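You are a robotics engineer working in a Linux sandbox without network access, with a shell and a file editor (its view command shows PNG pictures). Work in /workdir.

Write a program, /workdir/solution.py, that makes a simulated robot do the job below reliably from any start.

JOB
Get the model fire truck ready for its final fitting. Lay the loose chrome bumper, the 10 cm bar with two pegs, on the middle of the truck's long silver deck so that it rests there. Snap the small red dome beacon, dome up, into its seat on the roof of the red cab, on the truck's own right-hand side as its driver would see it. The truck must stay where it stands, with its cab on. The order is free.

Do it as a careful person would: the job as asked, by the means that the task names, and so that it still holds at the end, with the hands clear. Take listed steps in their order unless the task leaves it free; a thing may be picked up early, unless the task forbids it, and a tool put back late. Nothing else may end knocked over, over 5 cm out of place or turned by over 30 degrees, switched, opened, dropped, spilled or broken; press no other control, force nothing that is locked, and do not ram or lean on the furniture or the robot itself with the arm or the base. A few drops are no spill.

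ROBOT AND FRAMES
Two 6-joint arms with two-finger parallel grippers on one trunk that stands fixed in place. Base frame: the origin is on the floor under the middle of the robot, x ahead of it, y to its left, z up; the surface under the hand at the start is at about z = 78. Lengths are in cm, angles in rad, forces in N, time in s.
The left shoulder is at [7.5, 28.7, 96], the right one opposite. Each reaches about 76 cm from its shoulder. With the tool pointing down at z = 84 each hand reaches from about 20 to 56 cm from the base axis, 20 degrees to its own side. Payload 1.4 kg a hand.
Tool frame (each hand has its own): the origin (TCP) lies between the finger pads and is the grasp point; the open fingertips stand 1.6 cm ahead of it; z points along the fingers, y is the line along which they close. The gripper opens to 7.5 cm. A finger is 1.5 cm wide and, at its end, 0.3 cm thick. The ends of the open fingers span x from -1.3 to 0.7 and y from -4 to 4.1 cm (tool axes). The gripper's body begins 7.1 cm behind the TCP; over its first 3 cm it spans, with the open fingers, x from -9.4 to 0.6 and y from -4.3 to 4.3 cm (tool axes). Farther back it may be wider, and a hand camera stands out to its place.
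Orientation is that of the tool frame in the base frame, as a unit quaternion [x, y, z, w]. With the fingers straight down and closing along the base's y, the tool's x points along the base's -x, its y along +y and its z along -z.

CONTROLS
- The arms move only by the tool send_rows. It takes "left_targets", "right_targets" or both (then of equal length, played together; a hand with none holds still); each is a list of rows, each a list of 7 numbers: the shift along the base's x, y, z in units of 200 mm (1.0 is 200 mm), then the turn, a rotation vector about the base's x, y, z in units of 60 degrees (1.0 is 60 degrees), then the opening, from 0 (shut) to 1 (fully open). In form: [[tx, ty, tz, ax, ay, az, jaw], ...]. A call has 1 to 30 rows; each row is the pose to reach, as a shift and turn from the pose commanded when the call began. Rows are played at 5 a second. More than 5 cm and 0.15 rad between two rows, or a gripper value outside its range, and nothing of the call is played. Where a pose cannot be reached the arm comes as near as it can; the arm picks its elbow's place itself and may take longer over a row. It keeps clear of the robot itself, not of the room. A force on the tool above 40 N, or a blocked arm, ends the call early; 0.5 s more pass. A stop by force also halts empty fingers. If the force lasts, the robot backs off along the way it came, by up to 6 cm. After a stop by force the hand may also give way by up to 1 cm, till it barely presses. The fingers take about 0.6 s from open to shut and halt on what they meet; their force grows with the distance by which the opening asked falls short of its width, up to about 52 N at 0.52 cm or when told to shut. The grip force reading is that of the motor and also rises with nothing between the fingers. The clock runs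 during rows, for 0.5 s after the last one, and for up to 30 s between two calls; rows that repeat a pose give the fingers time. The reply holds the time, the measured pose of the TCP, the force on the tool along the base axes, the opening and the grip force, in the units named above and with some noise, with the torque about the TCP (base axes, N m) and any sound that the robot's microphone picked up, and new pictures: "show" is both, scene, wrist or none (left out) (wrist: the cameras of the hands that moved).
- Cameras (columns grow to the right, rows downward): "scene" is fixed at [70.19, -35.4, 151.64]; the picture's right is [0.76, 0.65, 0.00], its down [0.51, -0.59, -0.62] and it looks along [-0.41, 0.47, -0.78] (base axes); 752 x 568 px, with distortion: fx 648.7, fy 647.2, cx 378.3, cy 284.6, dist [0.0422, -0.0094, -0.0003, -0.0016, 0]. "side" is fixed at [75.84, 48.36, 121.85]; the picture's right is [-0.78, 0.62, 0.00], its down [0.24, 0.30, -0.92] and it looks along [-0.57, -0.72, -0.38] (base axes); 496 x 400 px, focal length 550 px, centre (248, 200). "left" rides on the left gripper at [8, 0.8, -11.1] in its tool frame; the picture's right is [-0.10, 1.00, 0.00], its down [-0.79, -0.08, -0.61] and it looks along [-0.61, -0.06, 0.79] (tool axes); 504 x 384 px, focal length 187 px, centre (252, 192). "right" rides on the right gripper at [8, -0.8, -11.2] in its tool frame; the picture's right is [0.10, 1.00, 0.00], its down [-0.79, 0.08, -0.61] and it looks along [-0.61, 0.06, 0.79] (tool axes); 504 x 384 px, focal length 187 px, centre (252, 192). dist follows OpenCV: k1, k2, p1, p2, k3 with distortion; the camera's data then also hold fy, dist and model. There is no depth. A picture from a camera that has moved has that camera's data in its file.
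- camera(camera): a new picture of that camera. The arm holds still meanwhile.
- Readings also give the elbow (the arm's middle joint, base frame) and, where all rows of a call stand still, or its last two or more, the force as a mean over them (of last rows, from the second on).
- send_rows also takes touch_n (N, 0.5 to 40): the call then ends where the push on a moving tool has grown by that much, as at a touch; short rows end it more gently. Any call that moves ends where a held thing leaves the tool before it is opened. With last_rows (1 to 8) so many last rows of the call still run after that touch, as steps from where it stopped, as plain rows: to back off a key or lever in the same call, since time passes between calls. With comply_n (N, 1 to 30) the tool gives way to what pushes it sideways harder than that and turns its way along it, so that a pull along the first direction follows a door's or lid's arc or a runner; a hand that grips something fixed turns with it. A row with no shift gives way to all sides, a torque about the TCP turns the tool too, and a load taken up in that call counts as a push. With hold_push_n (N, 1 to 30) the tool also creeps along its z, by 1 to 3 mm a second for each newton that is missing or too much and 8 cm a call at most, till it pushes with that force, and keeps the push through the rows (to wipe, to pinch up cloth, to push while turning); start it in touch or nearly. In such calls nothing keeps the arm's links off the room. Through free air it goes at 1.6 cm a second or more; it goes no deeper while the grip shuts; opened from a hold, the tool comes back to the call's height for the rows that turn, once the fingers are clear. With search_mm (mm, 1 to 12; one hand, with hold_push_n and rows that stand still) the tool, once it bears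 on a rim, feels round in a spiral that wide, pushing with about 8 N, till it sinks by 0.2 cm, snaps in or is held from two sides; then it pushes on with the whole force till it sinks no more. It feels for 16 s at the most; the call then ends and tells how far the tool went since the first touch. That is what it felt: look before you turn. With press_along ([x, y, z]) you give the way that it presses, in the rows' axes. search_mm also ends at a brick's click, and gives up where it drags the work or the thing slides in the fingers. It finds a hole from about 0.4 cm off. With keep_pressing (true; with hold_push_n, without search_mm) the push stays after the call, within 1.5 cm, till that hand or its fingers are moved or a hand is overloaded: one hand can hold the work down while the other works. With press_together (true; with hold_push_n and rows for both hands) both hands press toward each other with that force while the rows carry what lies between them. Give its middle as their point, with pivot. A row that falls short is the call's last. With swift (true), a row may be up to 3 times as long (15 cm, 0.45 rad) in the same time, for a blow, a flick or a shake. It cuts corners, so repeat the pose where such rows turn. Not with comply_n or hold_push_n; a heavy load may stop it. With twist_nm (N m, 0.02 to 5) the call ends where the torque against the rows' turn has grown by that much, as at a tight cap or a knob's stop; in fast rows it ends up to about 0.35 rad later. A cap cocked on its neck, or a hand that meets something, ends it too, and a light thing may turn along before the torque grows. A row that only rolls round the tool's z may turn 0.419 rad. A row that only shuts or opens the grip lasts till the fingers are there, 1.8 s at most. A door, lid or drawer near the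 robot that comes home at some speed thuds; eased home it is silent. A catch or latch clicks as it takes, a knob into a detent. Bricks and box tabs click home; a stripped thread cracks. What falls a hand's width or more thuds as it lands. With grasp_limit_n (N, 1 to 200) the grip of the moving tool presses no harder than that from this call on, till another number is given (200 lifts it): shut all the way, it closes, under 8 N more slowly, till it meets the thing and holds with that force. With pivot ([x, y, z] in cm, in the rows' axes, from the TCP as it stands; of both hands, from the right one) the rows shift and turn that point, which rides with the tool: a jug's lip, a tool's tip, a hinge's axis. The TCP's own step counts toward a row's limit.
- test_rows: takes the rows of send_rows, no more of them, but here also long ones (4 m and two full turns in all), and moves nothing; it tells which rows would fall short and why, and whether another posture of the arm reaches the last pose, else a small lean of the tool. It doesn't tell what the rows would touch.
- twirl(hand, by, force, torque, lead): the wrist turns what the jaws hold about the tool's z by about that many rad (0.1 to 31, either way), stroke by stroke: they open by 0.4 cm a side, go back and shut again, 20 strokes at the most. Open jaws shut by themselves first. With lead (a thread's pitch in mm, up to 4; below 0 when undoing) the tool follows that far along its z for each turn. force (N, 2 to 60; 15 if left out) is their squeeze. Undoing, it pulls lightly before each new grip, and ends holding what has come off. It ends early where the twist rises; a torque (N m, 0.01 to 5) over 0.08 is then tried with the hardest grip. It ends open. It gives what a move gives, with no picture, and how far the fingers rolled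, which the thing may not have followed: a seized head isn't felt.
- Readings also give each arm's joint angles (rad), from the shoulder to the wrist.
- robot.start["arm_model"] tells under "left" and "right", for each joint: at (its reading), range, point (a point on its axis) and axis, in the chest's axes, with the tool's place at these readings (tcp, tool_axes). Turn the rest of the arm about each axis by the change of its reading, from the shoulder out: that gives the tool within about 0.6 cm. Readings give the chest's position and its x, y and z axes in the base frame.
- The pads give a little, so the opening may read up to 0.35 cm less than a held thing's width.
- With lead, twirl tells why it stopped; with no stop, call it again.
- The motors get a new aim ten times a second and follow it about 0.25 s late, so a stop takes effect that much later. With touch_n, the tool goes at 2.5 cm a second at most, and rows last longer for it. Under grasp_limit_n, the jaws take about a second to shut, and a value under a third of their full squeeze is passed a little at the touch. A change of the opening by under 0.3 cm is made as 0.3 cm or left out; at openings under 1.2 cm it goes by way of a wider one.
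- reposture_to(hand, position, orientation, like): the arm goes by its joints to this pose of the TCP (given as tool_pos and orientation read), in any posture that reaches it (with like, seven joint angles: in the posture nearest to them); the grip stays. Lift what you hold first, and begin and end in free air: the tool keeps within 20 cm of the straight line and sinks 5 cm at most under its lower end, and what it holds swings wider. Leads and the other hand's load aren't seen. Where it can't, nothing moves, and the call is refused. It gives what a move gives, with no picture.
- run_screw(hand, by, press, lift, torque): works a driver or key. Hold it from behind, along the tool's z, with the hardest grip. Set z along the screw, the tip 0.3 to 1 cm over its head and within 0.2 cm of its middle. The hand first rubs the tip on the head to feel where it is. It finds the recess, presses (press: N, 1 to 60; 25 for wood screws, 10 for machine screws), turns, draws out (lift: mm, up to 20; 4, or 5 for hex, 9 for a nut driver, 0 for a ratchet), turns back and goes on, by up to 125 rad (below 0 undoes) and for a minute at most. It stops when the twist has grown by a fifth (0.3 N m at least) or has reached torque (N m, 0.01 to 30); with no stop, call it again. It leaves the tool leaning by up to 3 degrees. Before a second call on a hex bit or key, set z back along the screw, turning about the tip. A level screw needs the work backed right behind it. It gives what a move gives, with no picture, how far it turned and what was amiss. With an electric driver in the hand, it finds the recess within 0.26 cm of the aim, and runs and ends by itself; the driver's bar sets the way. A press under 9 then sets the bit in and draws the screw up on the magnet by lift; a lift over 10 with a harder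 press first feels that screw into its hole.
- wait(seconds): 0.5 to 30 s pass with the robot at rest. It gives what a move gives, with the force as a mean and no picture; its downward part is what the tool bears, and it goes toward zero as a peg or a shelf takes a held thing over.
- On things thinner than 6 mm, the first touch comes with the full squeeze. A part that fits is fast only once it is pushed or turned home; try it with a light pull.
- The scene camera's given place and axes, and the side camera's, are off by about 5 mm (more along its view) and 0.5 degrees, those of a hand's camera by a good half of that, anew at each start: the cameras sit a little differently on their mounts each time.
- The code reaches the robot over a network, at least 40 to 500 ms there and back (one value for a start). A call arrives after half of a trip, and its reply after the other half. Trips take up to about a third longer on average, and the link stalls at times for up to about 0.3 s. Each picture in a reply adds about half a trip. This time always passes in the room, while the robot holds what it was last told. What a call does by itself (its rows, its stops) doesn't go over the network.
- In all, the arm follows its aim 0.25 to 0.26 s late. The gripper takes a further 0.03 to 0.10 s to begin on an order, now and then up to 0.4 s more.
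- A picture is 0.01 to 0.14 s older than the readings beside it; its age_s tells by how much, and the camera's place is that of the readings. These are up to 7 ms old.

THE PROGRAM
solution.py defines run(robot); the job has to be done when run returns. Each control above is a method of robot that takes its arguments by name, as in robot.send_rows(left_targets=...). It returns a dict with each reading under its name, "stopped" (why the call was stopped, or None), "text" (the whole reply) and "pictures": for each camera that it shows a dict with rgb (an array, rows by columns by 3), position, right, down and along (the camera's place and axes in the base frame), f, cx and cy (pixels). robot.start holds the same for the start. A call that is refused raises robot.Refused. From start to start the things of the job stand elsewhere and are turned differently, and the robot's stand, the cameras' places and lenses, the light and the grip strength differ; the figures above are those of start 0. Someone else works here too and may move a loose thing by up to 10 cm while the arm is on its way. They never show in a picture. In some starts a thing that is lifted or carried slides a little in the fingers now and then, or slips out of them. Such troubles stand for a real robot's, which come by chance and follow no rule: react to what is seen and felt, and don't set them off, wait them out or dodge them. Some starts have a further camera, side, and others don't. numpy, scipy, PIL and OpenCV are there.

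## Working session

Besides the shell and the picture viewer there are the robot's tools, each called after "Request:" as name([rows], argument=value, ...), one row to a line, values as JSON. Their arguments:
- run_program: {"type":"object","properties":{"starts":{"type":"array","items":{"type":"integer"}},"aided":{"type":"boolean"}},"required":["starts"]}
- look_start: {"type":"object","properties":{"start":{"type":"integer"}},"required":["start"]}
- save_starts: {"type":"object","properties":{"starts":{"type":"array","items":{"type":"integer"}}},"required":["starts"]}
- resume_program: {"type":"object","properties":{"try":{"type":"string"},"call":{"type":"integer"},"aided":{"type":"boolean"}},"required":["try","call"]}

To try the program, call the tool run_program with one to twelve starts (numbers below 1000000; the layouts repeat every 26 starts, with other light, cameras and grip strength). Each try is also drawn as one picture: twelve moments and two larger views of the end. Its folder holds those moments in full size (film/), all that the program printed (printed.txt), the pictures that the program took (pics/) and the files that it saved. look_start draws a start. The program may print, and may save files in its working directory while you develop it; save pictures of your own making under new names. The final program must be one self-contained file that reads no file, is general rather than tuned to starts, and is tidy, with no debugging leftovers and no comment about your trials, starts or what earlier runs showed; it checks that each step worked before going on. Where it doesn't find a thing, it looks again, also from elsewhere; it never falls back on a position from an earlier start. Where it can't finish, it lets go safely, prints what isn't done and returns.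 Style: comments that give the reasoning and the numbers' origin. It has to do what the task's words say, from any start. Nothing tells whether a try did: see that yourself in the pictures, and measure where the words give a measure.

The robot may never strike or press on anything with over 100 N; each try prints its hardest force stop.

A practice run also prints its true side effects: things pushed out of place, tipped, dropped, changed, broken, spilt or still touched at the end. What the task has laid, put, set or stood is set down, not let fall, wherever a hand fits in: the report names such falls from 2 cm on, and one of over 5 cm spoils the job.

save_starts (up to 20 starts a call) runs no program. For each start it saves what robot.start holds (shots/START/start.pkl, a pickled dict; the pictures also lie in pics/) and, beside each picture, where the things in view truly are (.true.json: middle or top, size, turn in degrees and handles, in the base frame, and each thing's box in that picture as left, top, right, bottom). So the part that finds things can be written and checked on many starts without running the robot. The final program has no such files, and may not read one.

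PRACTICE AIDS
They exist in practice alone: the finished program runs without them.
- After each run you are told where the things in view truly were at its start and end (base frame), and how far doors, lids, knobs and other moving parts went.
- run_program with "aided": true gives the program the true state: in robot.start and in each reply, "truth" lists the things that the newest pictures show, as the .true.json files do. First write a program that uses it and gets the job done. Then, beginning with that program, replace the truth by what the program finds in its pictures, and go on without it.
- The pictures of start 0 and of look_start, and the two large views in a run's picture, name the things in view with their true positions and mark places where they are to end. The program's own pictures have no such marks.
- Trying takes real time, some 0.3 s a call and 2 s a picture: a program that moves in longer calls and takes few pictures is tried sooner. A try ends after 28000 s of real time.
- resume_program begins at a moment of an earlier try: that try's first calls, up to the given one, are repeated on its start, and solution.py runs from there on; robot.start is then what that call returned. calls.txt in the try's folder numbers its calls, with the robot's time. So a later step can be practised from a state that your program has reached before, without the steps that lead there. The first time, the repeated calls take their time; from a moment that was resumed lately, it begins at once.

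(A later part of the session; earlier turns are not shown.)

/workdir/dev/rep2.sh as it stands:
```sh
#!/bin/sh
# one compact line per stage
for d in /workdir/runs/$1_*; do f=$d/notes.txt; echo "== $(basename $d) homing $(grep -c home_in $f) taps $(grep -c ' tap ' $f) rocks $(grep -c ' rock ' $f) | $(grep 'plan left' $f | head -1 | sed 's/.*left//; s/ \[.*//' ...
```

Request:
run_program(starts=[186,189,192,194,195,196,197,198,203,205,206,207], aided=true)

```text
start 186: the program ran to its end; ended at 176 s after 110 calls; force stops 0; side effects: none; picture: runs/103_start186/film.png
truly, at the start (base frame, cm): chrome bumper middle [55.8, -24.8, 79.2], turned 24.0 degrees; truck deck top [45.2, -8.8, 83.8], turned -90.0 degrees; truck cab middle [45.0, 9.8, 83.8], turned -90.0 degrees; front left wheel middle [40.8, 7.5, 80.1], turned to -0.0 degrees (shut 0.0, open 360.0); boom rest middle [45.0, 2.3, 85.1], turned -90.0 degrees; front right wheel middle [49.2, 7.5, 80.1], turned to -0.0 degrees (shut 0.0, open 360.0); model fire truck middle [44.9, -7.9, 82.1], turned -90.0 degrees; roof beacon middle [57.0, 7.0, 78.6], turned -90.0 degrees; rear left wheel middle [41.5, -20.4, 80.1], turned to -0.0 degrees (shut 0.0, open 360.0); rear right wheel middle [48.4, -20.4, 80.1], turned to -0.0 degrees (shut 0.0, open 360.0); wax tin middle [65.5, -48.0, 78.7], turned -90.0 degrees
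truly, at the end (base frame, cm): chrome bumper middle [45.5, -8.8, 85.0], turned 1.0 degrees; truck deck top [45.2, -9.0, 83.8], turned -90.0 degrees; truck cab middle [45.0, 9.5, 83.8], turned -90.0 degrees; rear left wheel middle [41.6, -20.6, 80.1], turned to 5.6 degrees (shut 0.0, open 360.0); roof beacon middle [47.6, 9.8, 87.7], turned -65.0 degrees; rear right wheel middle [48.5, -20.6, 80.1], turned to 5.6 degrees (shut 0.0, open 360.0); front left wheel middle [40.8, 7.3, 80.1], turned to 5.6 degrees (shut 0.0, open 360.0); boom rest middle [45.0, 2.1, 85.1], turned -90.0 degrees; front right wheel middle [49.2, 7.3, 80.1], turned to 5.6 degrees (shut 0.0, open 360.0)
truly, parts that move: front left wheel turns from 0 (shut) to 360 (open) degrees: -0 at the start, -0 to 5.7 on the way, 5.6 at the end; front right wheel turns from 0 (shut) to 360 (open) degrees: -0 at the start, -0 to 5.6 on the way, 5.6 at the end; rear left wheel turns from 0 (shut) to 360 (open) degrees: -0 at the start, -0 to 5.6 on the way, 5.6 at the end; rear right wheel turns from 0 (shut) to 360 (open) degrees: -0 at the start, -0 to 5.6 on the way, 5.6 at the end
   #71 heard: snap

start 189: the program ran to its end; ended at 305 s after 143 calls; force stops 0; side effects: none; picture: runs/103_start189/film.png
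truly, at the start (base frame, cm): chrome bumper middle [56.9, 0.3, 79.4], turned -93.0 degrees; truck deck top [45.2, -3.8, 83.8], turned -90.0 degrees; truck cab middle [45.0, 14.8, 83.8], turned -90.0 degrees; front left wheel middle [40.8, 12.5, 80.1], turned to -0.0 degrees (shut 0.0, open 360.0); boom rest middle [45.0, 7.4, 85.1], turned -90.0 degrees; front right wheel middle [49.2, 12.5, 80.1], turned to -0.0 degrees (shut 0.0, open 360.0); model fire truck middle [44.9, -2.9, 82.1], turned -90.0 degrees; roof beacon middle [57.0, 12.0, 78.6], turned -90.0 degrees; rear left wheel middle [41.5, -15.4, 80.1], turned to -0.0 degrees (shut 0.0, open 360.0); rear right wheel middle [48.4, -15.4, 80.1], turned to -0.0 degrees (shut 0.0, open 360.0); wax tin middle [65.5, -43.0, 78.7], turned -90.0 degrees; dusting brush middle [60.7, -63.4, 78.5], turned -89.0 degrees
truly, at the end (base frame, cm): chrome bumper middle [44.3, -3.9, 85.0], turned -3.0 degrees; truck deck top [43.9, -3.1, 83.8], turned -94.0 degrees; truck cab middle [45.0, 15.4, 83.8], turned -95.0 degrees; rear left wheel middle [39.5, -14.4, 80.1], turned to -4.6 degrees (shut 0.0, open 360.0); roof beacon middle [47.6, 15.6, 87.7], turned -72.0 degrees; front left wheel middle [40.5, 13.5, 80.1], turned to -26.1 degrees (shut 0.0, open 360.0); rear right wheel middle [46.3, -14.8, 80.1], turned to -9.7 degrees (shut 0.0, open 360.0); boom rest middle [44.2, 8.1, 85.1], turned -94.0 degrees; front right wheel middle [49.0, 12.9, 80.1], turned to -10.2 degrees (shut 0.0, open 360.0)
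truly, parts that move: front left wheel turns from 0 (shut) to 360 (open) degrees: -0 at the start, -33.8 to 5.6 on the way, -26.1 at the end; front right wheel turns from 0 (shut) to 360 (open) degrees: -0 at the start, -17.4 to 5.6 on the way, -10.2 at the end; rear left wheel turns from 0 (shut) to 360 (open) degrees: -0 at the start, -7.1 to 5.6 on the way, -4.6 at the end; rear right wheel turns from 0 (shut) to 360 (open) degrees: -0 at the start, -17.2 to 5.6 on the way, -9.7 at the end; magnifier head turns from -15 (shut) to 60 (open) degrees: -0 at the start, -0 to -0 on the way, -0 at the end; boom turns from 0 (shut) to 45 (open) degrees: 0 at the start, 0 to 0 on the way, 0 at the end
   #72 heard: snap
Setback: the bumper doesn't lie in the deck's middle

start 192: the program ran to its end; ended at 201 s after 124 calls; force stops 0; side effects: none; picture: runs/103_start192/film.png
truly, at the start (base frame, cm): chrome bumper middle [57.3, -10.0, 79.3], turned 146.0 degrees; truck deck top [45.2, -8.8, 83.8], turned -90.0 degrees; truck cab middle [45.0, 9.8, 83.8], turned -90.0 degrees; rear left wheel middle [41.5, -20.4, 80.1], turned to -0.0 degrees (shut 0.0, open 360.0); model fire truck middle [44.9, -7.9, 82.1], turned -90.0 degrees; boom rest middle [45.0, 2.3, 85.1], turned -90.0 degrees; rear right wheel middle [48.4, -20.4, 80.1], turned to -0.0 degrees (shut 0.0, open 360.0); front left wheel middle [40.8, 7.5, 80.1], turned to -0.0 degrees (shut 0.0, open 360.0); front right wheel middle [49.2, 7.5, 80.1], turned to -0.0 degrees (shut 0.0, open 360.0); roof beacon middle [57.0, 7.0, 78.6], turned -90.0 degrees
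truly, at the end (base frame, cm): chrome bumper middle [45.2, -9.5, 85.0], turned 180.0 degrees; truck deck top [45.2, -9.0, 83.8], turned -90.0 degrees; truck cab middle [45.2, 9.5, 83.8], turned -91.0 degrees; rear left wheel middle [41.5, -20.6, 80.1], turned to 5.6 degrees (shut 0.0, open 360.0); rear right wheel middle [48.4, -20.6, 80.1], turned to 5.6 degrees (shut 0.0, open 360.0); roof beacon middle [47.8, 9.9, 87.7], turned -66.0 degrees; front left wheel middle [40.8, 7.3, 80.1], turned to 5.6 degrees (shut 0.0, open 360.0); model fire truck middle [44.9, -8.1, 82.1], turned -90.0 degrees
truly, parts that move: rear left wheel turns from 0 (shut) to 360 (open) degrees: -0 at the start, -0 to 5.6 on the way, 5.6 at the end; rear right wheel turns from 0 (shut) to 360 (open) degrees: -0 at the start, -0 to 5.7 on the way, 5.6 at the end; front left wheel turns from 0 (shut) to 360 (open) degrees: -0 at the start, -0 to 5.7 on the way, 5.6 at the end; front right wheel turns from 0 (shut) to 360 (open) degrees: -0 at the start, -0 to 5.6 on the way, 5.6 at the end; boom turns from 0 (shut) to 45 (open) degrees: 0 at the start, 0 to 0 on the way, 0 at the end
   #81 heard: snap

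start 194: the program ran to its end; ended at 190 s after 125 calls; force stops 0; side effects: none; picture: runs/103_start194/film.png
truly, at the start (base frame, cm): chrome bumper middle [54.3, -23.0, 79.2], turned 10.0 degrees; truck deck top [45.2, -8.8, 83.8], turned -90.0 degrees; truck cab middle [45.0, 9.8, 83.8], turned -90.0 degrees; front left wheel middle [40.8, 7.5, 80.1], turned to -0.0 degrees (shut 0.0, open 360.0); boom rest middle [45.0, 2.3, 85.1], turned -90.0 degrees; front right wheel middle [49.2, 7.5, 80.1], turned to -0.0 degrees (shut 0.0, open 360.0); model fire truck middle [44.9, -7.9, 82.1], turned -90.0 degrees; roof beacon middle [57.0, 7.0, 78.6], turned -90.0 degrees; rear left wheel middle [41.5, -20.4, 80.1], turned to -0.0 degrees (shut 0.0, open 360.0); rear right wheel middle [48.4, -20.4, 80.1], turned to -0.0 degrees (shut 0.0, open 360.0); wax tin middle [65.5, -48.0, 78.7], turned -90.0 degrees
truly, at the end (base frame, cm): chrome bumper middle [45.7, -8.9, 85.0], turned 0.0 degrees; truck deck top [45.2, -9.0, 83.8], turned -90.0 degrees; truck cab middle [44.9, 9.5, 83.8], turned -89.0 degrees; rear left wheel middle [41.6, -20.6, 80.1], turned to 5.5 degrees (shut 0.0, open 360.0); rear right wheel middle [48.5, -20.6, 80.1], turned to 5.6 degrees (shut 0.0, open 360.0); roof beacon middle [47.5, 10.0, 87.7], turned -67.0 degrees; front left wheel middle [40.8, 7.3, 80.1], turned to 5.6 degrees (shut 0.0, open 360.0)
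truly, parts that move: front left wheel turns from 0 (shut) to 360 (open) degrees: -0 at the start, -0 to 5.7 on the way, 5.6 at the end; front right wheel turns from 0 (shut) to 360 (open) degrees: -0 at the start, -0 to 5.7 on the way, 5.6 at the end; rear left wheel turns from 0 (shut) to 360 (open) degrees: -0 at the start, -0 to 5.6 on the way, 5.5 at the end; rear right wheel turns from 0 (shut) to 360 (open) degrees: -0 at the start, -0 to 5.7 on the way, 5.6 at the end
   #88 heard: snap

start 195: the program ran to its end; ended at 260 s after 160 calls; force stops 0; side effects: none; picture: runs/103_start195/film.png
truly, at the start (base frame, cm): chrome bumper middle [50.1, -6.1, 79.2], turned 161.0 degrees; truck deck top [40.2, -8.8, 83.8], turned -90.0 degrees; truck cab middle [40.0, 9.8, 83.8], turned -90.0 degrees; model fire truck middle [39.9, -7.9, 82.1], turned -90.0 degrees; boom rest middle [40.0, 2.3, 85.1], turned -90.0 degrees; rear left wheel middle [36.5, -20.4, 80.1], turned to -0.0 degrees (shut 0.0, open 360.0); rear right wheel middle [43.4, -20.4, 80.1], turned to -0.0 degrees (shut 0.0, open 360.0); front left wheel middle [35.8, 7.5, 80.1], turned to -0.0 degrees (shut 0.0, open 360.0); front right wheel middle [44.2, 7.5, 80.1], turned to -0.0 degrees (shut 0.0, open 360.0); roof beacon middle [52.0, 7.0, 78.6], turned -90.0 degrees
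truly, at the end (base frame, cm): chrome bumper middle [40.3, -8.7, 85.0], turned -179.0 degrees; truck deck top [40.2, -9.0, 83.8], turned -90.0 degrees; truck cab middle [40.0, 9.8, 83.8], turned -90.0 degrees; rear left wheel middle [36.5, -20.6, 80.1], turned to 5.6 degrees (shut 0.0, open 360.0); rear right wheel middle [43.4, -20.6, 80.1], turned to 5.6 degrees (shut 0.0, open 360.0); roof beacon middle [42.6, 10.2, 87.7], turned -72.0 degrees; front left wheel middle [35.8, 7.3, 80.1], turned to 5.6 degrees (shut 0.0, open 360.0); model fire truck middle [39.9, -8.1, 82.1], turned -90.0 degrees; front right wheel middle [44.2, 7.3, 80.1], turned to 5.6 degrees (shut 0.0, open 360.0); boom rest middle [40.0, 2.1, 85.1], turned -90.0 degrees
truly, parts that move: rear left wheel turns from 0 (shut) to 360 (open) degrees: -0 at the start, -0 to 5.6 on the way, 5.6 at the end; rear right wheel turns from 0 (shut) to 360 (open) degrees: -0 at the start, -0 to 6.4 on the way, 5.6 at the end; front left wheel turns from 0 (shut) to 360 (open) degrees: -0 at the start, -0 to 6.5 on the way, 5.6 at the end; front right wheel turns from 0 (shut) to 360 (open) degrees: -0 at the start, -0 to 6.4 on the way, 5.6 at the end; clothes peg leg turns from 0 (shut) to 14 (open) degrees: -0 at the start, -0 to -0 on the way, -0 at the end; magnifier head turns from -15 (shut) to 60 (open) degrees: -0 at the start, -0 to -0 on the way, -0 at the end
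   #117 heard: snap

start 196: the program ran to its end; ended at 739 s after 677 calls; force stops 0; side effects: none; picture: runs/103_start196/film.png
truly, at the start (base frame, cm): chrome bumper middle [56.1, -26.8, 79.2], turned -155.0 degrees; truck deck top [45.2, -8.8, 83.8], turned -90.0 degrees; truck cab middle [45.0, 9.8, 83.8], turned -90.0 degrees; front left wheel middle [40.8, 7.5, 80.1], turned to -0.0 degrees (shut 0.0, open 360.0); boom rest middle [45.0, 2.3, 85.1], turned -90.0 degrees; front right wheel middle [49.2, 7.5, 80.1], turned to -0.0 degrees (shut 0.0, open 360.0); model fire truck middle [44.9, -7.9, 82.1], turned -90.0 degrees; roof beacon middle [57.0, 7.0, 78.6], turned -90.0 degrees; rear left wheel middle [41.5, -20.4, 80.1], turned to -0.0 degrees (shut 0.0, open 360.0); rear right wheel middle [48.4, -20.4, 80.1], turned to -0.0 degrees (shut 0.0, open 360.0); wax tin middle [65.5, -48.0, 78.7], turned -90.0 degrees
truly, at the end (base frame, cm): chrome bumper middle [45.4, -9.3, 85.0], turned 180.0 degrees; truck deck top [45.2, -9.5, 83.8], turned -90.0 degrees; truck cab middle [45.1, 9.0, 83.8], turned -90.0 degrees; rear left wheel middle [41.6, -21.1, 80.1], turned to 16.6 degrees (shut 0.0, open 360.0); rear right wheel middle [48.5, -21.0, 80.1], turned to 16.9 degrees (shut 0.0, open 360.0); roof beacon middle [47.7, 9.4, 87.7], turned -76.0 degrees; front left wheel middle [40.8, 6.8, 80.1], turned to 16.9 degrees (shut 0.0, open 360.0); model fire truck middle [45.0, -8.6, 82.1], turned -90.0 degrees
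truly, parts that move: front left wheel turns from 0 (shut) to 360 (open) degrees: -0 at the start, -0 to 16.9 on the way, 16.9 at the end; front right wheel turns from 0 (shut) to 360 (open) degrees: -0 at the start, -0 to 17 on the way, 17 at the end; rear left wheel turns from 0 (shut) to 360 (open) degrees: -0 at the start, -0 to 16.6 on the way, 16.6 at the end; rear right wheel turns from 0 (shut) to 360 (open) degrees: -0 at the start, -0 to 16.9 on the way, 16.9 at the end; magnifier head turns from -15 (shut) to 60 (open) degrees: -0 at the start, -0 to -0 on the way, -0 at the end; boom turns from 0 (shut) to 45 (open) degrees: 0 at the start, 0 to 0 on the way, 0 at the end
   #635 heard: snap

start 197: the program ran to its end; ended at 218 s after 131 calls; force stops 0; side effects: none; picture: runs/103_start197/film.png
truly, at the start (base frame, cm): chrome bumper middle [52.4, -13.3, 79.3], turned 148.0 degrees; truck deck top [40.2, -13.8, 83.8], turned -90.0 degrees; truck cab middle [40.0, 4.8, 83.8], turned -90.0 degrees; front left wheel middle [35.8, 2.5, 80.1], turned to -0.0 degrees (shut 0.0, open 360.0); boom rest middle [40.0, -2.7, 85.1], turned -90.0 degrees; front right wheel middle [44.2, 2.5, 80.1], turned to -0.0 degrees (shut 0.0, open 360.0); model fire truck middle [39.9, -12.9, 82.1], turned -90.0 degrees; rear left wheel middle [36.5, -25.4, 80.1], turned to -0.0 degrees (shut 0.0, open 360.0); roof beacon middle [52.0, 2.0, 78.6], turned -90.0 degrees; rear right wheel middle [43.4, -25.4, 80.1], turned to -0.0 degrees (shut 0.0, open 360.0); wax tin middle [60.5, -53.0, 78.7], turned -90.0 degrees
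truly, at the end (base frame, cm): chrome bumper middle [40.5, -13.9, 85.0], turned 180.0 degrees; truck deck top [40.2, -14.0, 83.8], turned -90.0 degrees; truck cab middle [39.9, 4.6, 83.8], turned -89.0 degrees; rear left wheel middle [36.5, -25.6, 80.1], turned to 5.6 degrees (shut 0.0, open 360.0); rear right wheel middle [43.4, -25.6, 80.1], turned to 5.6 degrees (shut 0.0, open 360.0); model fire truck middle [39.9, -13.1, 82.1], turned -90.0 degrees; roof beacon middle [42.5, 5.0, 87.7], turned -66.0 degrees; boom rest middle [40.0, -2.9, 85.1], turned -90.0 degrees; front left wheel middle [35.8, 2.3, 80.1], turned to 5.6 degrees (shut 0.0, open 360.0); clothes peg leg middle [57.1, 54.0, 79.0], turned to -0.0 degrees (shut 0.0, open 14.0); clothes peg middle [57.0, 53.5, 78.4], turned -95.0 degrees
truly, parts that move: front left wheel turns from 0 (shut) to 360 (open) degrees: -0 at the start, -0 to 5.8 on the way, 5.6 at the end; front right wheel turns from 0 (shut) to 360 (open) degrees: -0 at the start, -0 to 5.7 on the way, 5.6 at the end; rear left wheel turns from 0 (shut) to 360 (open) degrees: -0 at the start, -0 to 5.8 on the way, 5.6 at the end; rear right wheel turns from 0 (shut) to 360 (open) degrees: -0 at the start, -0 to 5.7 on the way, 5.6 at the end; clothes peg leg turns from 0 (shut) to 14 (open) degrees: -0 at the start, -0 to -0 on the way, -0 at the end; magnifier head turns from -15 (shut) to 60 (open) degrees: -0 at the start, -0 to -0 on the way, -0 at the end
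   #94 heard: snap

start 198: the program ran to its end; ended at 241 s after 141 calls; force stops 0; side effects: none; picture: runs/103_start198/film.png
truly, at the start (base frame, cm): chrome bumper middle [57.0, -20.8, 79.4], turned -149.0 degrees; truck deck top [45.2, -8.8, 83.8], turned -90.0 degrees; truck cab middle [45.0, 9.8, 83.8], turned -90.0 degrees; front left wheel middle [40.8, 7.5, 80.1], turned to -0.0 degrees (shut 0.0, open 360.0); boom rest middle [45.0, 2.3, 85.1], turned -90.0 degrees; front right wheel middle [49.2, 7.5, 80.1], turned to -0.0 degrees (shut 0.0, open 360.0); model fire truck middle [44.9, -7.9, 82.1], turned -90.0 degrees; roof beacon middle [57.0, 7.0, 78.6], turned -90.0 degrees; rear left wheel middle [41.5, -20.4, 80.1], turned to -0.0 degrees (shut 0.0, open 360.0); rear right wheel middle [48.4, -20.4, 80.1], turned to -0.0 degrees (shut 0.0, open 360.0); wax tin middle [65.5, -48.0, 78.7], turned -90.0 degrees
truly, at the end (base frame, cm): chrome bumper middle [45.0, -9.3, 85.0], turned 179.0 degrees; truck deck top [45.2, -9.0, 83.8], turned -90.0 degrees; truck cab middle [44.9, 9.6, 83.8], turned -89.0 degrees; rear left wheel middle [41.5, -20.6, 80.1], turned to 5.6 degrees (shut 0.0, open 360.0); rear right wheel middle [48.4, -20.6, 80.1], turned to 5.6 degrees (shut 0.0, open 360.0); roof beacon middle [47.5, 10.1, 87.7], turned -65.0 degrees; front left wheel middle [40.8, 7.3, 80.1], turned to 5.6 degrees (shut 0.0, open 360.0); model fire truck middle [44.9, -8.1, 82.1], turned -90.0 degrees
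truly, parts that move: front left wheel turns from 0 (shut) to 360 (open) degrees: -0 at the start, -0 to 5.6 on the way, 5.6 at the end; front right wheel turns from 0 (shut) to 360 (open) degrees: -0 at the start, -0 to 5.6 on the way, 5.6 at the end; rear left wheel turns from 0 (shut) to 360 (open) degrees: -0 at the start, -0 to 5.6 on the way, 5.6 at the end; rear right wheel turns from 0 (shut) to 360 (open) degrees: -0 at the start, -0 to 5.6 on the way, 5.6 at the end; boom turns from 0 (shut) to 45 (open) degrees: 0 at the start, 0 to 0 on the way, 0 at the end
   #100 heard: snap

start 203: the program ran to its end; ended at 221 s after 117 calls; force stops 0; side effects: none; picture: runs/103_start203/film.png
truly, at the start (base frame, cm): chrome bumper middle [58.5, -15.2, 79.3], turned 5.0 degrees; truck deck top [45.2, -3.8, 83.8], turned -90.0 degrees; truck cab middle [45.0, 14.8, 83.8], turned -90.0 degrees; boom rest middle [45.0, 7.3, 85.1], turned -90.0 degrees; front left wheel middle [40.8, 12.5, 80.1], turned to -0.0 degrees (shut 0.0, open 360.0); model fire truck middle [44.9, -2.9, 82.1], turned -90.0 degrees; front right wheel middle [49.2, 12.5, 80.1], turned to -0.0 degrees (shut 0.0, open 360.0); roof beacon middle [57.0, 12.0, 78.6], turned -90.0 degrees; rear left wheel middle [41.5, -15.4, 80.1], turned to -0.0 degrees (shut 0.0, open 360.0); rear right wheel middle [48.4, -15.4, 80.1], turned to -0.0 degrees (shut 0.0, open 360.0); wax tin middle [65.5, -43.0, 78.7], turned -90.0 degrees; dusting brush middle [60.7, -63.4, 78.5], turned -89.0 degrees
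truly, at the end (base frame, cm): chrome bumper middle [45.3, -3.9, 85.0], turned -179.0 degrees; truck deck top [45.2, -4.0, 83.8], turned -90.0 degrees; truck cab middle [44.9, 14.6, 83.8], turned -89.0 degrees; rear left wheel middle [41.6, -15.6, 80.1], turned to 5.6 degrees (shut 0.0, open 360.0); roof beacon middle [47.4, 15.1, 87.7], turned -67.0 degrees; front left wheel middle [40.8, 12.3, 80.1], turned to 5.6 degrees (shut 0.0, open 360.0); rear right wheel middle [48.5, -15.6, 80.1], turned to 5.6 degrees (shut 0.0, open 360.0); boom rest middle [45.0, 7.1, 85.1], turned -90.0 degrees; front right wheel middle [49.2, 12.3, 80.1], turned to 5.6 degrees (shut 0.0, open 360.0)
truly, parts that move: front left wheel turns from 0 (shut) to 360 (open) degrees: -0 at the start, -0 to 5.6 on the way, 5.6 at the end; front right wheel turns from 0 (shut) to 360 (open) degrees: -0 at the start, -0 to 5.6 on the way, 5.6 at the end; rear left wheel turns from 0 (shut) to 360 (open) degrees: -0 at the start, -0 to 5.6 on the way, 5.6 at the end; rear right wheel turns from 0 (shut) to 360 (open) degrees: -0 at the start, -0 to 5.6 on the way, 5.6 at the end; boom turns from 0 (shut) to 45 (open) degrees: 0 at the start, 0 to 0 on the way, 0 at the end
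   #65 heard: snap
Setback: the bumper has been moved

start 205: the program ran to its end; ended at 1101 s after 569 calls; force stops 0; side effects: none; picture: runs/103_start205/film.png
truly, at the start (base frame, cm): chrome bumper middle [57.4, -19.8, 79.2], turned 20.0 degrees; truck deck top [45.2, -3.8, 83.8], turned -90.0 degrees; truck cab middle [45.0, 14.8, 83.8], turned -90.0 degrees; front left wheel middle [40.8, 12.5, 80.1], turned to -0.0 degrees (shut 0.0, open 360.0); boom rest middle [45.0, 7.3, 85.1], turned -90.0 degrees; model fire truck middle [44.9, -2.9, 82.1], turned -90.0 degrees; front right wheel middle [49.2, 12.5, 80.1], turned to -0.0 degrees (shut 0.0, open 360.0); roof beacon middle [57.0, 12.0, 78.6], turned -90.0 degrees; rear left wheel middle [41.5, -15.4, 80.1], turned to -0.0 degrees (shut 0.0, open 360.0); rear right wheel middle [48.4, -15.4, 80.1], turned to -0.0 degrees (shut 0.0, open 360.0); wax tin middle [65.5, -43.0, 78.7], turned -90.0 degrees
truly, at the end (base frame, cm): chrome bumper middle [45.3, -3.6, 85.0], turned -179.0 degrees; truck deck top [45.2, -4.0, 83.8], turned -90.0 degrees; truck cab middle [45.0, 14.6, 83.8], turned -90.0 degrees; rear left wheel middle [41.6, -15.6, 80.1], turned to 5.6 degrees (shut 0.0, open 360.0); rear right wheel middle [48.5, -15.6, 80.1], turned to 5.6 degrees (shut 0.0, open 360.0); boom rest middle [45.0, 7.1, 85.1], turned -90.0 degrees; front right wheel middle [49.2, 12.3, 80.1], turned to 5.6 degrees (shut 0.0, open 360.0)
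truly, parts that move: front left wheel turns from 0 (shut) to 360 (open) degrees: -0 at the start, -0 to 5.7 on the way, 5.6 at the end; front right wheel turns from 0 (shut) to 360 (open) degrees: -0 at the start, -0.1 to 5.6 on the way, 5.6 at the end; rear left wheel turns from 0 (shut) to 360 (open) degrees: -0 at the start, -0 to 5.6 on the way, 5.6 at the end; rear right wheel turns from 0 (shut) to 360 (open) degrees: -0 at the start, -0 to 5.6 on the way, 5.6 at the end; magnifier head turns from -15 (shut) to 60 (open) degrees: -0 at the start, -0 to -0 on the way, -0 at the end; boom turns from 0 (shut) to 45 (open) degrees: 0 at the start, 0 to 0 on the way, 0 at the end
Setback: the beacon is not in the fingers
Setback: the beacon is not in the fingers
Setback: the beacon is not in the fingers
Setback: the beacon is not in the fingers
Setback: the beacon is not in the fingers
Setback: the beacon is not in the fingers
Not done: the beacon is not in its seat

start 206: the program ran to its end; ended at 168 s after 89 calls; force stops 0; side effects: none; picture: runs/103_start206/film.png
truly, at the start (base frame, cm): chrome bumper middle [53.1, -16.5, 79.3], turned -5.0 degrees; truck deck top [40.2, -3.8, 83.8], turned -90.0 degrees; truck cab middle [40.0, 14.8, 83.8], turned -90.0 degrees; boom rest middle [40.0, 7.3, 85.1], turned -90.0 degrees; front left wheel middle [35.8, 12.5, 80.1], turned to -0.0 degrees (shut 0.0, open 360.0); model fire truck middle [39.9, -2.9, 82.1], turned -90.0 degrees; front right wheel middle [44.2, 12.5, 80.1], turned to -0.0 degrees (shut 0.0, open 360.0); roof beacon middle [52.0, 12.0, 78.6], turned -90.0 degrees; rear left wheel middle [36.5, -15.4, 80.1], turned to -0.0 degrees (shut 0.0, open 360.0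); rear right wheel middle [43.4, -15.4, 80.1], turned to -0.0 degrees (shut 0.0, open 360.0); wax tin middle [60.5, -43.0, 78.7], turned -90.0 degrees; dusting brush middle [55.7, -63.4, 78.5], turned -89.0 degrees; cement brush middle [59.5, -61.1, 78.3], turned -92.0 degrees; wide paint brush middle [63.0, -61.2, 78.4], turned -86.0 degrees
truly, at the end (base frame, cm): chrome bumper middle [40.2, -4.1, 85.0], turned -180.0 degrees; truck deck top [40.2, -4.3, 83.8], turned -90.0 degrees; truck cab middle [39.8, 14.4, 83.8], turned -89.0 degrees; rear left wheel middle [36.5, -15.9, 80.1], turned to 13.0 degrees (shut 0.0, open 360.0); roof beacon middle [42.4, 14.8, 87.7], turned -66.0 degrees; rear right wheel middle [43.4, -15.9, 80.1], turned to 13.0 degrees (shut 0.0, open 360.0); boom rest middle [40.0, 6.9, 85.1], turned -90.0 degrees; front right wheel middle [44.2, 12.0, 80.1], turned to 13.0 degrees (shut 0.0, open 360.0); wax tin middle [60.5, -43.0, 78.7], turned -90.0 degrees
truly, parts that move: front left wheel turns from 0 (shut) to 360 (open) degrees: -0 at the start, -0 to 5.6 on the way, 5.6 at the end; front right wheel turns from 0 (shut) to 360 (open) degrees: -0 at the start, -0 to 13 on the way, 13 at the end; rear left wheel turns from 0 (shut) to 360 (open) degrees: -0 at the start, -0 to 13 on the way, 13 at the end; rear right wheel turns from 0 (shut) to 360 (open) degrees: -0 at the start, -0 to 13 on the way, 13 at the end
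   #51 heard: snap

start 207: the program ran to its end; ended at 220 s after 151 calls; force stops 0; side effects: none; picture: runs/103_start207/film.png
truly, at the start (base frame, cm): chrome bumper middle [51.7, -18.1, 79.4], turned -110.0 degrees; truck deck top [40.2, -13.8, 83.8], turned -90.0 degrees; truck cab middle [40.0, 4.8, 83.8], turned -90.0 degrees; front left wheel middle [35.8, 2.5, 80.1], turned to -0.0 degrees (shut 0.0, open 360.0); boom rest middle [40.0, -2.7, 85.1], turned -90.0 degrees; front right wheel middle [44.2, 2.5, 80.1], turned to -0.0 degrees (shut 0.0, open 360.0); model fire truck middle [39.9, -12.9, 82.1], turned -90.0 degrees; roof beacon middle [52.0, 2.0, 78.6], turned -90.0 degrees; rear left wheel middle [36.5, -25.4, 80.1], turned to -0.0 degrees (shut 0.0, open 360.0); wax tin middle [60.5, -53.0, 78.7], turned -90.0 degrees
truly, at the end (base frame, cm): chrome bumper middle [40.6, -14.4, 85.0], turned 179.0 degrees; truck deck top [40.2, -14.0, 83.8], turned -90.0 degrees; truck cab middle [40.0, 4.7, 83.8], turned -89.0 degrees; rear left wheel middle [36.6, -25.6, 80.1], turned to 5.6 degrees (shut 0.0, open 360.0); model fire truck middle [39.9, -13.1, 82.1], turned -90.0 degrees; roof beacon middle [42.6, 5.1, 87.7], turned -67.0 degrees; boom rest middle [40.0, -2.9, 85.1], turned -90.0 degrees; front left wheel middle [35.8, 2.3, 80.1], turned to 5.6 degrees (shut 0.0, open 360.0); clothes peg leg middle [57.1, 54.0, 79.0], turned to -0.0 degrees (shut 0.0, open 14.0); clothes peg middle [57.0, 53.5, 78.4], turned -95.0 degrees; wax tin middle [60.5, -53.0, 78.7], turned -90.0 degrees
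truly, parts that move: front left wheel turns from 0 (shut) to 360 (open) degrees: -0 at the start, -0 to 5.6 on the way, 5.6 at the end; front right wheel turns from 0 (shut) to 360 (open) degrees: -0 at the start, -0 to 5.6 on the way, 5.6 at the end; rear left wheel turns from 0 (shut) to 360 (open) degrees: -0 at the start, -0 to 5.6 on the way, 5.6 at the end; clothes peg leg turns from 0 (shut) to 14 (open) degrees: -0 at the start, -0 to -0 on the way, -0 at the end
   #112 heard: snap
```

```bash
cd /workdir/dev; ./rep2.sh 103 | cut -c1-330; cd ../runs; echo; grep -v "home_in" 103_start205/notes.txt | cut -c1-260 | head -50
```

```text
== 103_start186 homing 25 taps 1 rocks 0 |  (28.11 -55 30) t2 w0.6  |  right (48.21 (0 10 (2.00 0 0) 3.90 8) 0 16 0)  w 2.58 t1 y24  | bu[  0.5 -18.3  85. ] t0 y1
== 103_start189 homing 25 taps 3 rocks 0 |  (26.69 -55 27) t2 w0.61  |  right (51.07 (90 10 (-0.15 0 0) 2.80 0) 0 0 0)  w 2.58 t10 y-98 w 1.41 t4 y-176  | bu[ -0.7 -19.3  85. ] t0 y-3
#110 TROUBLE lay_bumper the bumper doesn't lie in the deck's middle be[ 2.6 0.1 87.7] t0 y-71> bu[ 1.5 -18.8 85. ] t0 y-176 
== 103_start192 homing 32 taps 1 rocks 0 |  (48.00 -55 33) t1 w0.59  |  right (48.66 (-90 10 (-0.15 0 0) 2.80 0) 0 24 0)  w 1.4 t6 y147  | bu[  0. -19.  85.] t0 y180
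== 103_start194 homing 21 taps 4 rocks 0 |  (34.89 -55 30) t3 w0.59  |  right (40.16 (0 10 (2.00 0 0) 3.90 8) 0 8 0)  w 2.59 t0 y9  | bu[  0.8 -18.4  85. ] t0 y0
== 103_start195 homing 43 taps 3 rocks 0 |  (17.50 -50 21) t1 w0.59  |  right (39.37 (-90 10 (-0.15 0 0) 2.80 0) 0 12 0)  w 1.41 t0 y161  | bu[  0.3 -18.5  85. ] t0 y-179
== 103_start196 homing 38 taps 70 rocks 0 |  (27.42 -55 30) t2 w0.58  |  right (31.96 (-90 10 (-0.15 0 0) 2.80 0) 0 4 0)  w 1.39 t5 y-156  | bu[  0.3 -18.3  85. ] t0 y180
== 103_start197 homing 32 taps 1 rocks 0 |  (27.12 -55 30) t0 w0.59  |  right (36.12 (180 10 (2.00 0 0) 3.90 8) 0 4 0)  w 2.6 t8 y146  | bu[  0.6 -18.5  85. ] t0 y180
== 103_start198 homing 40 taps 1 rocks 0 |  (36.44 -55 30) t0 w0.59  |  right (41.12 (-90 10 (-0.15 0 0) 2.80 0) 0 4 -4)  w 1.41 t1 y-151  | bu[  0.1 -18.9  85. ] t0 y179
== 103_start203 homing 17 taps 2 rocks 0 |  (24.97 -55 27) t3 w0.61  |  right (35.08 (-90 10 (-0.15 0 0) 2.80 0) 0 4 0)  w 1.41 t1 y28  | bu[  0.4 -18.5  85. ] t0 y-179
#87 TROUBLE lay_bumper the bumper has been moved be[ 2.5 0.5 87.7] t0 y-67> bu[ 11.2 -38.2 79.2] t0 y29 
== 103_start205 homing 177 taps 0 rocks 0 |  (23.42 -50 24) t102 w0.0 t100 w0.0 t100 w0.0 t100 w0.0 t100 w0.0 t100 w0.0  |  right (42.51 (-90 10 (-0.15 0 0) 2.80 0) 0 8 4)  w 1.41 t0 y20  | bu[  0.3 -18.2  85. ] t0 y-179
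#44 TROUBLE seat_beacon the beacon is not in the fingers be[13.4 -3.8 78.5] t102 y-179> bu[ 12.4 -34.6 79.2] t0 y20 
#139 TROUBLE seat_beacon the beacon is not in the fingers be[13.7 -4. 78.4] t100 y143> bu[ 12.4 -34.4 79.2] t0 y20 
#283 TROUBLE seat_beacon the beacon is not in the fingers be[13.7 -4. 78.4] t100 y143> bu[ 12.4 -34.4 79.2] t0 y20 
#391 TROUBLE seat_beacon the beacon is not in the fingers be[13.7 -4. 78.4] t100 y143> bu[ 12.4 -34.4 79.2] t0 y20 
#441 TROUBLE seat_beacon the beacon is not in the fingers be[13.7 -4. 78.4] t100 y143> bu[ 12.4 -34.4 79.2] t0 y20 
#524 TROUBLE seat_beacon the beacon is not in the fingers be[13.7 -4. 78.4] t100 y143> bu[ 12.4 -34.4 79.2] t0 y20 
== 103_start206 homing 13 taps 1 rocks 0 |  (13.22 -55 15) t4 w0.62  |  right (24.40 (-90 10 (-0.15 0 0) 2.80 0) 0 0 0)  w 1.4 t3 y-5  | bu[  0.4 -18.5  85. ] t0 y-180
== 103_start207 homing 38 taps 1 rocks 0 |  (24.12 -55 27) t2 w0.59  |  right (25.39 (90 10 (-0.15 0 0) 2.80 0) 0 0 0)  w 1.39 t9 y-111  | bu[  0.6 -19.1  85. ] t0 y179

#3 truck [45.25 14.4   0.  ] 0.18 
#4 sight beacon 0.29 [12.2 -3.  78.8] 
#6 lookout <r dp[-0.03 -0.58  0.2 ] dR[-1.3 -1.6 -4.7] be[12.  -2.8 78.6] t0 y-90> 
#9 touch <r dp[-0.03 -0.58  0.2 ] dR[-1.3 -1.6 -4.7] be[12.  -2.7 78.6] t0 y-90> 0.90 0.06 
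#11 lookout <l dp[ 0.2  -0.73  0.18] dR[-0.2  2.   2.4] be[12.  -2.7 78.6] t0 y-90> 
#11 sight beacon 0.15 [11.8 -2.6 78.8] 
#11 plan left (23.42 -50 24) [11.8 -2.6 78.8] 
#13 sight beacon 0.32 [12.1 -2.4 78.8] 
#13 hover <l dp[ 0.2  -0.73  0.18] dR[-0.2  2.   2.4] be[12.  -2.7 78.6] t0 y-90> 
#17 touch <l dp[ 0.2  -0.73  0.18] dR[-0.2  2.   2.4] be[12.  -2.7 78.6] t0 y-90> 0.90 0.03 
#22 touch <l dp[ 0.2  -0.73  0.15] dR[-0.2  2.   2.4] be[12.  -2.7 78.6] t0 y-90> 0.90 -0.01 
#41   rehearsed [-0.02 -0.04  0.04] <l dp[ 0.2  -0.73  0.21] dR[-0.2  2.   2.4] be[12.  -2.8 78.6] t0 y-90> 
#42 before close <l dp[ 0.2  -0.73  0.21] dR[-0.2  2.   2.4] be[12.  -2.8 78.6] t0 y-90> [ 0.42 -0.    1.5 ] 7 [0.04 0.06 0.08] 
#44 closed <l dp[ 0.2  -0.73  0.21] dR[-0.2  2.   2.4] be[13.4 -3.8 78.5] t102 y-179> 0.0 [0.5  0.14 0.86] 
#44 TROUBLE seat_beacon the beacon is not in the fingers <l dp[ 0.2  -0.73  0.21] dR[-0.2  2.   2.4] be[13.4 -3.8 78.5] t102 y-179> bu[ 12.4 -34.6  79.2] t0 y20 
#51 sight beacon 0.26 [13.6 -2.9 78.8] 
#53 lookout <r dp[-0.22 -0.43  0.23] dR[-1.5 -1.3 -4.7] be[13.4 -3.7 78.5] t104 y-170> 
#56 touch <r dp[-0.22 -0.43  0.23] dR[-1.5 -1.3 -4.7] be[13.4 -3.5 78.5] t104 y-170> 0.90 0.07 
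#58 lookout <l dp[-0.86 -0.42  0.39] dR[-1.8  2.6  2.5] be[13.4 -3.5 78.5] t104 y-170> 
#58 sight beacon 0.08 [13.7 -3.2 78.8] 
#58 plan left (40.75 -55 30) [13.6 -2.9 78.8] 
#60 sight beacon 0.24 [13.7 -2.9 78.8] 
#60 hover <l dp[-0.86 -0.42  0.39] dR[-1.8  2.6  2.5] be[13.4 -3.5 78.5] t104 y-170> 
#66 touch <l dp[-0.86 -0.42  0.39] dR[-1.8  2.6  2.5] be[13.4 -3.5 78.5] t104 y-170> 0.90 0.58 
#73 touch <l dp[-0.86 -0.42 -0.19] dR[-1.8  2.6  2.5] be[13.4 -3.5 78.5] t104 y-170> 0.90 -0.17 
#136   rehearsed [0.01 0.03 0.01] <l dp[-0.86 -0.42 -0.04] dR[-1.8  2.6  2.5] be[13.8 -3.9 78.5] t105 y145> 
#137 before close <l dp[-0.86 -0.42 -0.04] dR[-1.8  2.6  2.5] be[13.8 -3.9 78.5] t105 y145> [0.48 0.   1.52] 29 [-0.03 -0.01  0.  ] 
#139 closed <l dp[-0.86 -0.42 -0.04] dR[-1.8  2.6  2.5] be[13.7 -4.  78.4] t100 y143> 0.0 [0.   0.01 0.  ] 
#139 TROUBLE seat_beacon the beacon is not in the fingers <l dp[-0.86 -0.42 -0.04] dR[-1.8  2.6  2.5] be[13.7 -4.  78.4] t100 y143> bu[ 12.4 -34.4  79.2] t0 y20 
#147 lookout <l dp[-0.54 -0.46  0.36] dR[-1.3  2.5  2.4] be[13.7 -4.  78.4] t100 y143> 
#148 sight beacon 0.08 [17.9 15.9 78.8] 
#150 lookout <r dp[-0.21 -0.21  0.2 ] dR[-1.4 -1.4 -4.7] be[13.7 -4.  78.4] t100 y143> 
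#151 sight beacon 0 None 
#152 sight beacon 0.19 [14.3 -4.2 78.8] 
#154 lookout <r dp[-0.18 -0.25  0.21] dR[-1.4 -1.4 -4.7] be[13.7 -4.  78.4] t100 y143> 
#157 touch <r dp[-0.18 -0.25  0.21] dR[-1.4 -1.4 -4.7] be[13.7 -4.  78.4] t100 y143> 0.90 0.02 
#159 lookout <l dp[-0.47 -0.52  0.31] dR[-1.2  2.4  2.4] be[13.7 -4.  78.4] t100 y143> 
#159 sight beacon 0.06 [13.9 -3.5 78.8] 
#159 plan left (51.01 -55 30) [14.3 -4.2 78.8] 
#161 sight beacon 0.25 [13.8 -3.3 78.8] 
#161 hover <l dp[-0.47 -0.52  0.31] dR[-1.2  2.4  2.4] be[13.7 -4.  78.4] t100 y143> 
#167 touch <l dp[-0.47 -0.52  0.31] dR[-1.2  2.4  2.4] be[13.7 -4.  78.4] t100 y143> 0.90 0.42 
#174 touch <l dp[-0.47 -0.52 -0.11] dR[-1.2  2.4  2.4] be[13.7 -4.  78.4] t100 y143> 0.90 -0.12 
#247   rehearsed [-0.04  0.02 -0.06] <l dp[-0.47 -0.52  0.01] dR[-1.2  2.4  2.4] be[13.7 -4.  78.4] t100 y143> 
#280   rehearsed [-0.02 -0.02 -0.02] <l dp[-0.47 -0.52  0.01] dR[-1.2  2.4  2.4] be[13.7 -4.  78.4] t100 y143> 
#281 before close <l dp[-0.47 -0.52  0.01] dR[-1.2  2.4  2.4] be[13.7 -4.  78.4] t100 y143> [ 0.52 -0.    1.56] 48 [-0.02 -0.    0.02] 
#283 closed <l dp[-0.47 -0.52  0.01] dR[-1.2  2.4  2.4] be[13.7 -4.  78.4] t100 y143> 0.0 [0. 0. 0.] 
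#283 TROUBLE seat_beacon the beacon is not in the fingers <l dp[-0.47 -0.52  0.01] dR[-1.2  2.4  2.4] be[13.7 -4.  78.4] t100 y143> bu[ 12.4 -34.4  79.2] t0 y20 
#291 lookout <r dp[-0.23 -0.12  0.23] dR[-1.4 -1.3 -4.7] be[13.7 -4.  78.4] t100 y143> 
#292 sight beacon 0 None 
```

```bash
cd /workdir/runs; grep -v "home_in\|track\| tap \|  pull" 103_start189/notes.txt | cut -c1-240 | tail -32; echo; grep -v "home_in\|track\|  pull" 103_start196/notes.txt | cut -c1-240 | head -30
```

```text
#52 lifted <l dp[0.25 0.61 0.06] dR[-0.3 -0.4  3.8] be[12.2 -2.7 81.8] t2 y-90> 0.61 [ 0.47 -0.04  1.54] 
#54 over seat <l dp[0.14 0.64 0.18] dR[-0.3 -0.4  3.8] be[ 2.2  0.3 90.4] t2 y-66> 0.61 
#75 opened <l dp[0.26 0.38 0.25] dR[-0.3 -0.4  3.8] be[ 2.6  0.4 87.7] t0 y-66> True 
#78 released <l dp[0.26 0.38 0.25] dR[-0.3 -0.4  3.8] be[ 2.6  0.4 87.7] t0 y-66> True 
#83 sight bumper 0.72 [ 12.07 -13.62  78.  ] ([ 12.08 -13.65  77.99] 4.64) bu[ 12.  -14.4  79.4] t2 y-93
#87 lookout <r dp[-1.19  0.4   0.17] dR[-3.2  2.1 -0.3] be[ 2.6  0.4 87.7] t0 y-66> 
#87 sight bumper 0.55 [ 12.28 -13.44  78.  ] ([ 12.18 -13.54  78.  ] 4.67) bu[ 12.  -14.4  79.4] t2 y-93
#87 plan right (97.32 (180 10 (2.00 0 0) 3.90 8) -10 40 0) 
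#89 sight bumper 0.57 [ 12.58 -13.33  78.  ] ([ 12.51 -13.67  78.15] 4.73) bu[ 12.  -14.4  79.4] t2 y-93
#94 touch <r dp[-2.14  0.35  0.07] dR[-4.9  3.6  2.9] be[ 2.6  0.4 87.7] t0 y-66> 0.90 0.12 
#97 closed bumper 2.58 [-1.18  0.    3.22] bu[ 12.7 -14.5  79.6] t10 y-98
#99 lifted bumper 2.58 bu[ 12.6 -14.6  80.7] t10 y-98
#101 over deck 2.58 <r dp[-2.14  0.35 -0.05] dR[-4.9  3.6  2.9] be[ 2.6  0.1 87.7] t0 y-71> 
#103 touch <r dp[-2.14  0.35 -0.05] dR[-4.9  3.6  2.9] be[ 2.6  0.2 87.7] t0 y-71> 0.90 0.28 
#105 down bumper 2.58 bu[  1.4 -18.7  85.4] t8 y-176
#110 sight bumper 0.37 [  3.65 -18.66  83.8 ] ([  3.71 -18.58  83.79] 3.27) bu[  1.5 -18.8  85. ] t0 y-176
#110 final [  3.71 -18.58  83.8 ] 3.27 False bu[  1.5 -18.8  85. ] t0 y-176
#110 TROUBLE lay_bumper the bumper doesn't lie in the deck's middle <l dp[0.26 0.38 0.25] dR[-0.3 -0.4  3.8] be[ 2.6  0.1 87.7] t0 y-71> bu[  1.5 -18.8  85. ] t0 y-176 
#111 sight bumper 0.27 [  3.8  -18.39  83.8 ] ([  3.74 -18.56  83.8 ] 3.26) bu[  1.5 -18.8  85. ] t0 y-176
#115 lookout <r dp[0.16 0.92 0.38] dR[-3.3  2.6 -3.8] be[ 2.6  0.1 87.7] t0 y-71> 
#115 sight bumper 0.67 [  3.68 -18.17  83.8 ] ([  3.66 -18.25  83.78] 3.27) bu[  1.5 -18.8  85. ] t0 y-176
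#115 plan right (51.07 (90 10 (-0.15 0 0) 2.80 0) 0 0 0) 
#117 sight bumper 0.34 [  3.62 -18.05  83.3 ] ([  3.68 -17.81  83.39] 3.27) bu[  1.5 -18.8  85. ] t0 y-176
#122 touch <r dp[0.2  0.32 0.38] dR[-3.3  2.6 -4. ] be[ 2.7  0.1 87.7] t0 y-71> 0.90 0.11 
#125 closed bumper 1.41 [ 0.08 -0.    1.78] bu[  1.5 -19.   85.1] t4 y-176
#128 lifted bumper 1.41 bu[  4.2 -18.8  86.4] t2 y-176
#131 over deck 1.41 <r dp[-0.16  0.32  0.02] dR[-3.3  2.6 -4. ] be[ 2.6  0.2 87.7] t0 y-72> 
#135 touch <r dp[-0.16  0.32  0.02] dR[-3.3  2.6 -4. ] be[ 2.6  0.2 87.7] t0 y-72> 0.90 -0.08 
#137 down bumper 1.41 bu[ -0.8 -19.3  85.4] t2 y-3
#143 sight bumper 0.45 [ -0.2 -19.2  83.8] ([ -0.15 -19.27  83.8 ] 0.01) bu[ -0.7 -19.3  85. ] t0 y-3
#143 final [ -0.15 -19.27  83.8 ] 0.01 False bu[ -0.7 -19.3  85. ] t0 y-3
#143 cpu 25.00 

#4 truck [46.1  10.01  0.  ] -0.93 
#5 sight beacon 0.37 [12.3 -2.8 78.8] 
#7 lookout <r dp[1.   0.14 0.13] dR[1.1 0.9 4.1] be[12.  -2.8 78.6] t0 y-90> 
#10 touch <r dp[1.   0.14 0.13] dR[1.1 0.9 4.1] be[12.  -2.6 78.6] t0 y-90> 0.90 0.03 
#12 lookout <l dp[1.8  1.03 0.06] dR[ 1.4 -1.2  0.7] be[12.  -2.6 78.6] t0 y-90> 
#12 sight beacon 0.13 [12.2 -2.6 78.8] 
#12 plan left (27.42 -55 30) [12.2 -2.6 78.8] 
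#14 sight beacon 0.29 [12.1 -2.3 78.8] 
#14 hover <l dp[1.8  1.03 0.06] dR[ 1.4 -1.2  0.7] be[12.  -2.6 78.6] t0 y-90> 
#18 touch <l dp[1.8  1.03 0.06] dR[ 1.4 -1.2  0.7] be[12.  -2.6 78.6] t0 y-90> 0.90 0.11 
#21 touch <l dp[ 1.8   1.03 -0.05] dR[ 1.4 -1.2  0.7] be[12.  -2.6 78.6] t0 y-90> 0.90 0.03 
#70   rehearsed [ 0.   -0.02 -0.01] <l dp[ 1.8   1.03 -0.06] dR[ 1.4 -1.2  0.7] be[12.  -2.6 78.6] t0 y-90> 
#89   rehearsed [-0.01 -0.01 -0.04] <l dp[ 1.8   1.03 -0.05] dR[ 1.4 -1.2  0.7] be[12.  -2.6 78.6] t0 y-90> 
#90 before close <l dp[ 1.8   1.03 -0.05] dR[ 1.4 -1.2  0.7] be[12.  -2.6 78.6] t0 y-90> [ 0.51 -0.    1.56] 29 [0.01 0.03 0.04] 
#92 closed <l dp[ 1.8   1.03 -0.05] dR[ 1.4 -1.2  0.7] be[12.  -2.6 78.6] t2 y-90> 0.58 [-0.03 -0.04 -0.01] 
#94 lifted <l dp[ 1.8   1.03 -0.05] dR[ 1.4 -1.2  0.7] be[12.  -2.6 81.3] t3 y-90> 0.58 [0.56 0.03 1.53] 
#96 over seat <l dp[1.64 1.12 0.07] dR[ 1.4 -1.2  0.7] be[ 2.5  0.3 90.5] t3 y-67> 0.6 
#103 tap 0 [-0.09  0.02  0.  ] -0.02 [0. 0.] <l dp[1.54 1.12 0.13] dR[ 1.4 -1.2  0.7] be[ 2.6  0.3 87.9] t5 y-69> 0.6 
#110 tap 1 [ 0.03 -0.07 -0.  ] 0.01 [0. 0.] <l dp[1.72 1.03 0.16] dR[ 1.4 -1.2  0.7] be[ 2.8  0.3 87.8] t5 y-69> 0.6 
#117 tap 2 [ 0.04  0.01 -0.01] -0.00 [0. 0.] <l dp[1.67 1.03 0.16] dR[ 1.4 -1.2  0.7] be[ 2.8  0.3 87.8] t7 y-71> 0.6 
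#123 tap 3 [ 0.03 -0.02 -0.03] -0.02 [0. 0.] <l dp[1.68 1.01 0.11] dR[ 1.4 -1.2  0.7] be[ 2.7  0.3 87.8] t7 y-71> 0.6 
#130 tap 4 [ 0.05 -0.03 -0.03] -0.02 [0. 0.] <l dp[1.75 0.96 0.14] dR[ 1.4 -1.2  0.7] be[ 2.8  0.4 87.8] t7 y-71> 0.6 
#137 tap 5 [-0.13  0.06  0.02] -0.02 [0. 0.] <l dp[1.55 1.04 0.13] dR[ 1.4 -1.2  0.7] be[ 2.6  0.4 87.9] t7 y-72> 0.6 
#144 tap 6 [-0.06 -0.04  0.03] 0.01 [0. 0.] <l dp[1.7  0.94 0.18] dR[ 1.4 -1.2  0.7] be[ 2.7  0.3 87.8] t7 y-71> 0.6 
#151 tap 7 [ 0.08  0.13 -0.03] -0.01 [0. 0.] <l dp[1.74 1.08 0.15] dR[ 1.4 -1.2  0.7] be[ 2.8  0.5 87.8] t7 y-72> 0.6 
#157 tap 8 [-0.15  0.03  0.01] -0.02 [0. 0.] <l dp[1.49 0.99 0.12] dR[ 1.4 -1.2  0.7] be[ 2.6  0.4 87.9] t7 y-72> 0.6 
#164 tap 9 [ 0.15 -0.21 -0.02] 0.02 [0. 0.] <l dp[1.7  0.85 0.16] dR[ 1.4 -1.2  0.7] be[ 2.9  0.2 87.8] t7 y-72> 0.6 
#171 tap 10 [ 0.2  -0.12 -0.04] 0.01 [0. 0.] <l dp[1.66 0.91 0.14] dR[ 1.4 -1.2  0.7] be[ 2.9  0.2 87.8] t7 y-72> 0.6 
#178 tap 11 [-0.09  0.02 -0.01] -0.03 [0. 0.] <l dp[1.56 0.93 0.1 ] dR[ 1.4 -1.2  0.7] be[ 2.6  0.4 87.9] t7 y-72> 0.6 
#186 tap 12 [ 0.18 -0.1  -0.02] 0.02 [0. 0.] <l dp[1.73 0.91 0.14] dR[ 1.4 -1.2  0.7] be[ 2.9  0.3 87.8] t7 y-72> 0.6 
```

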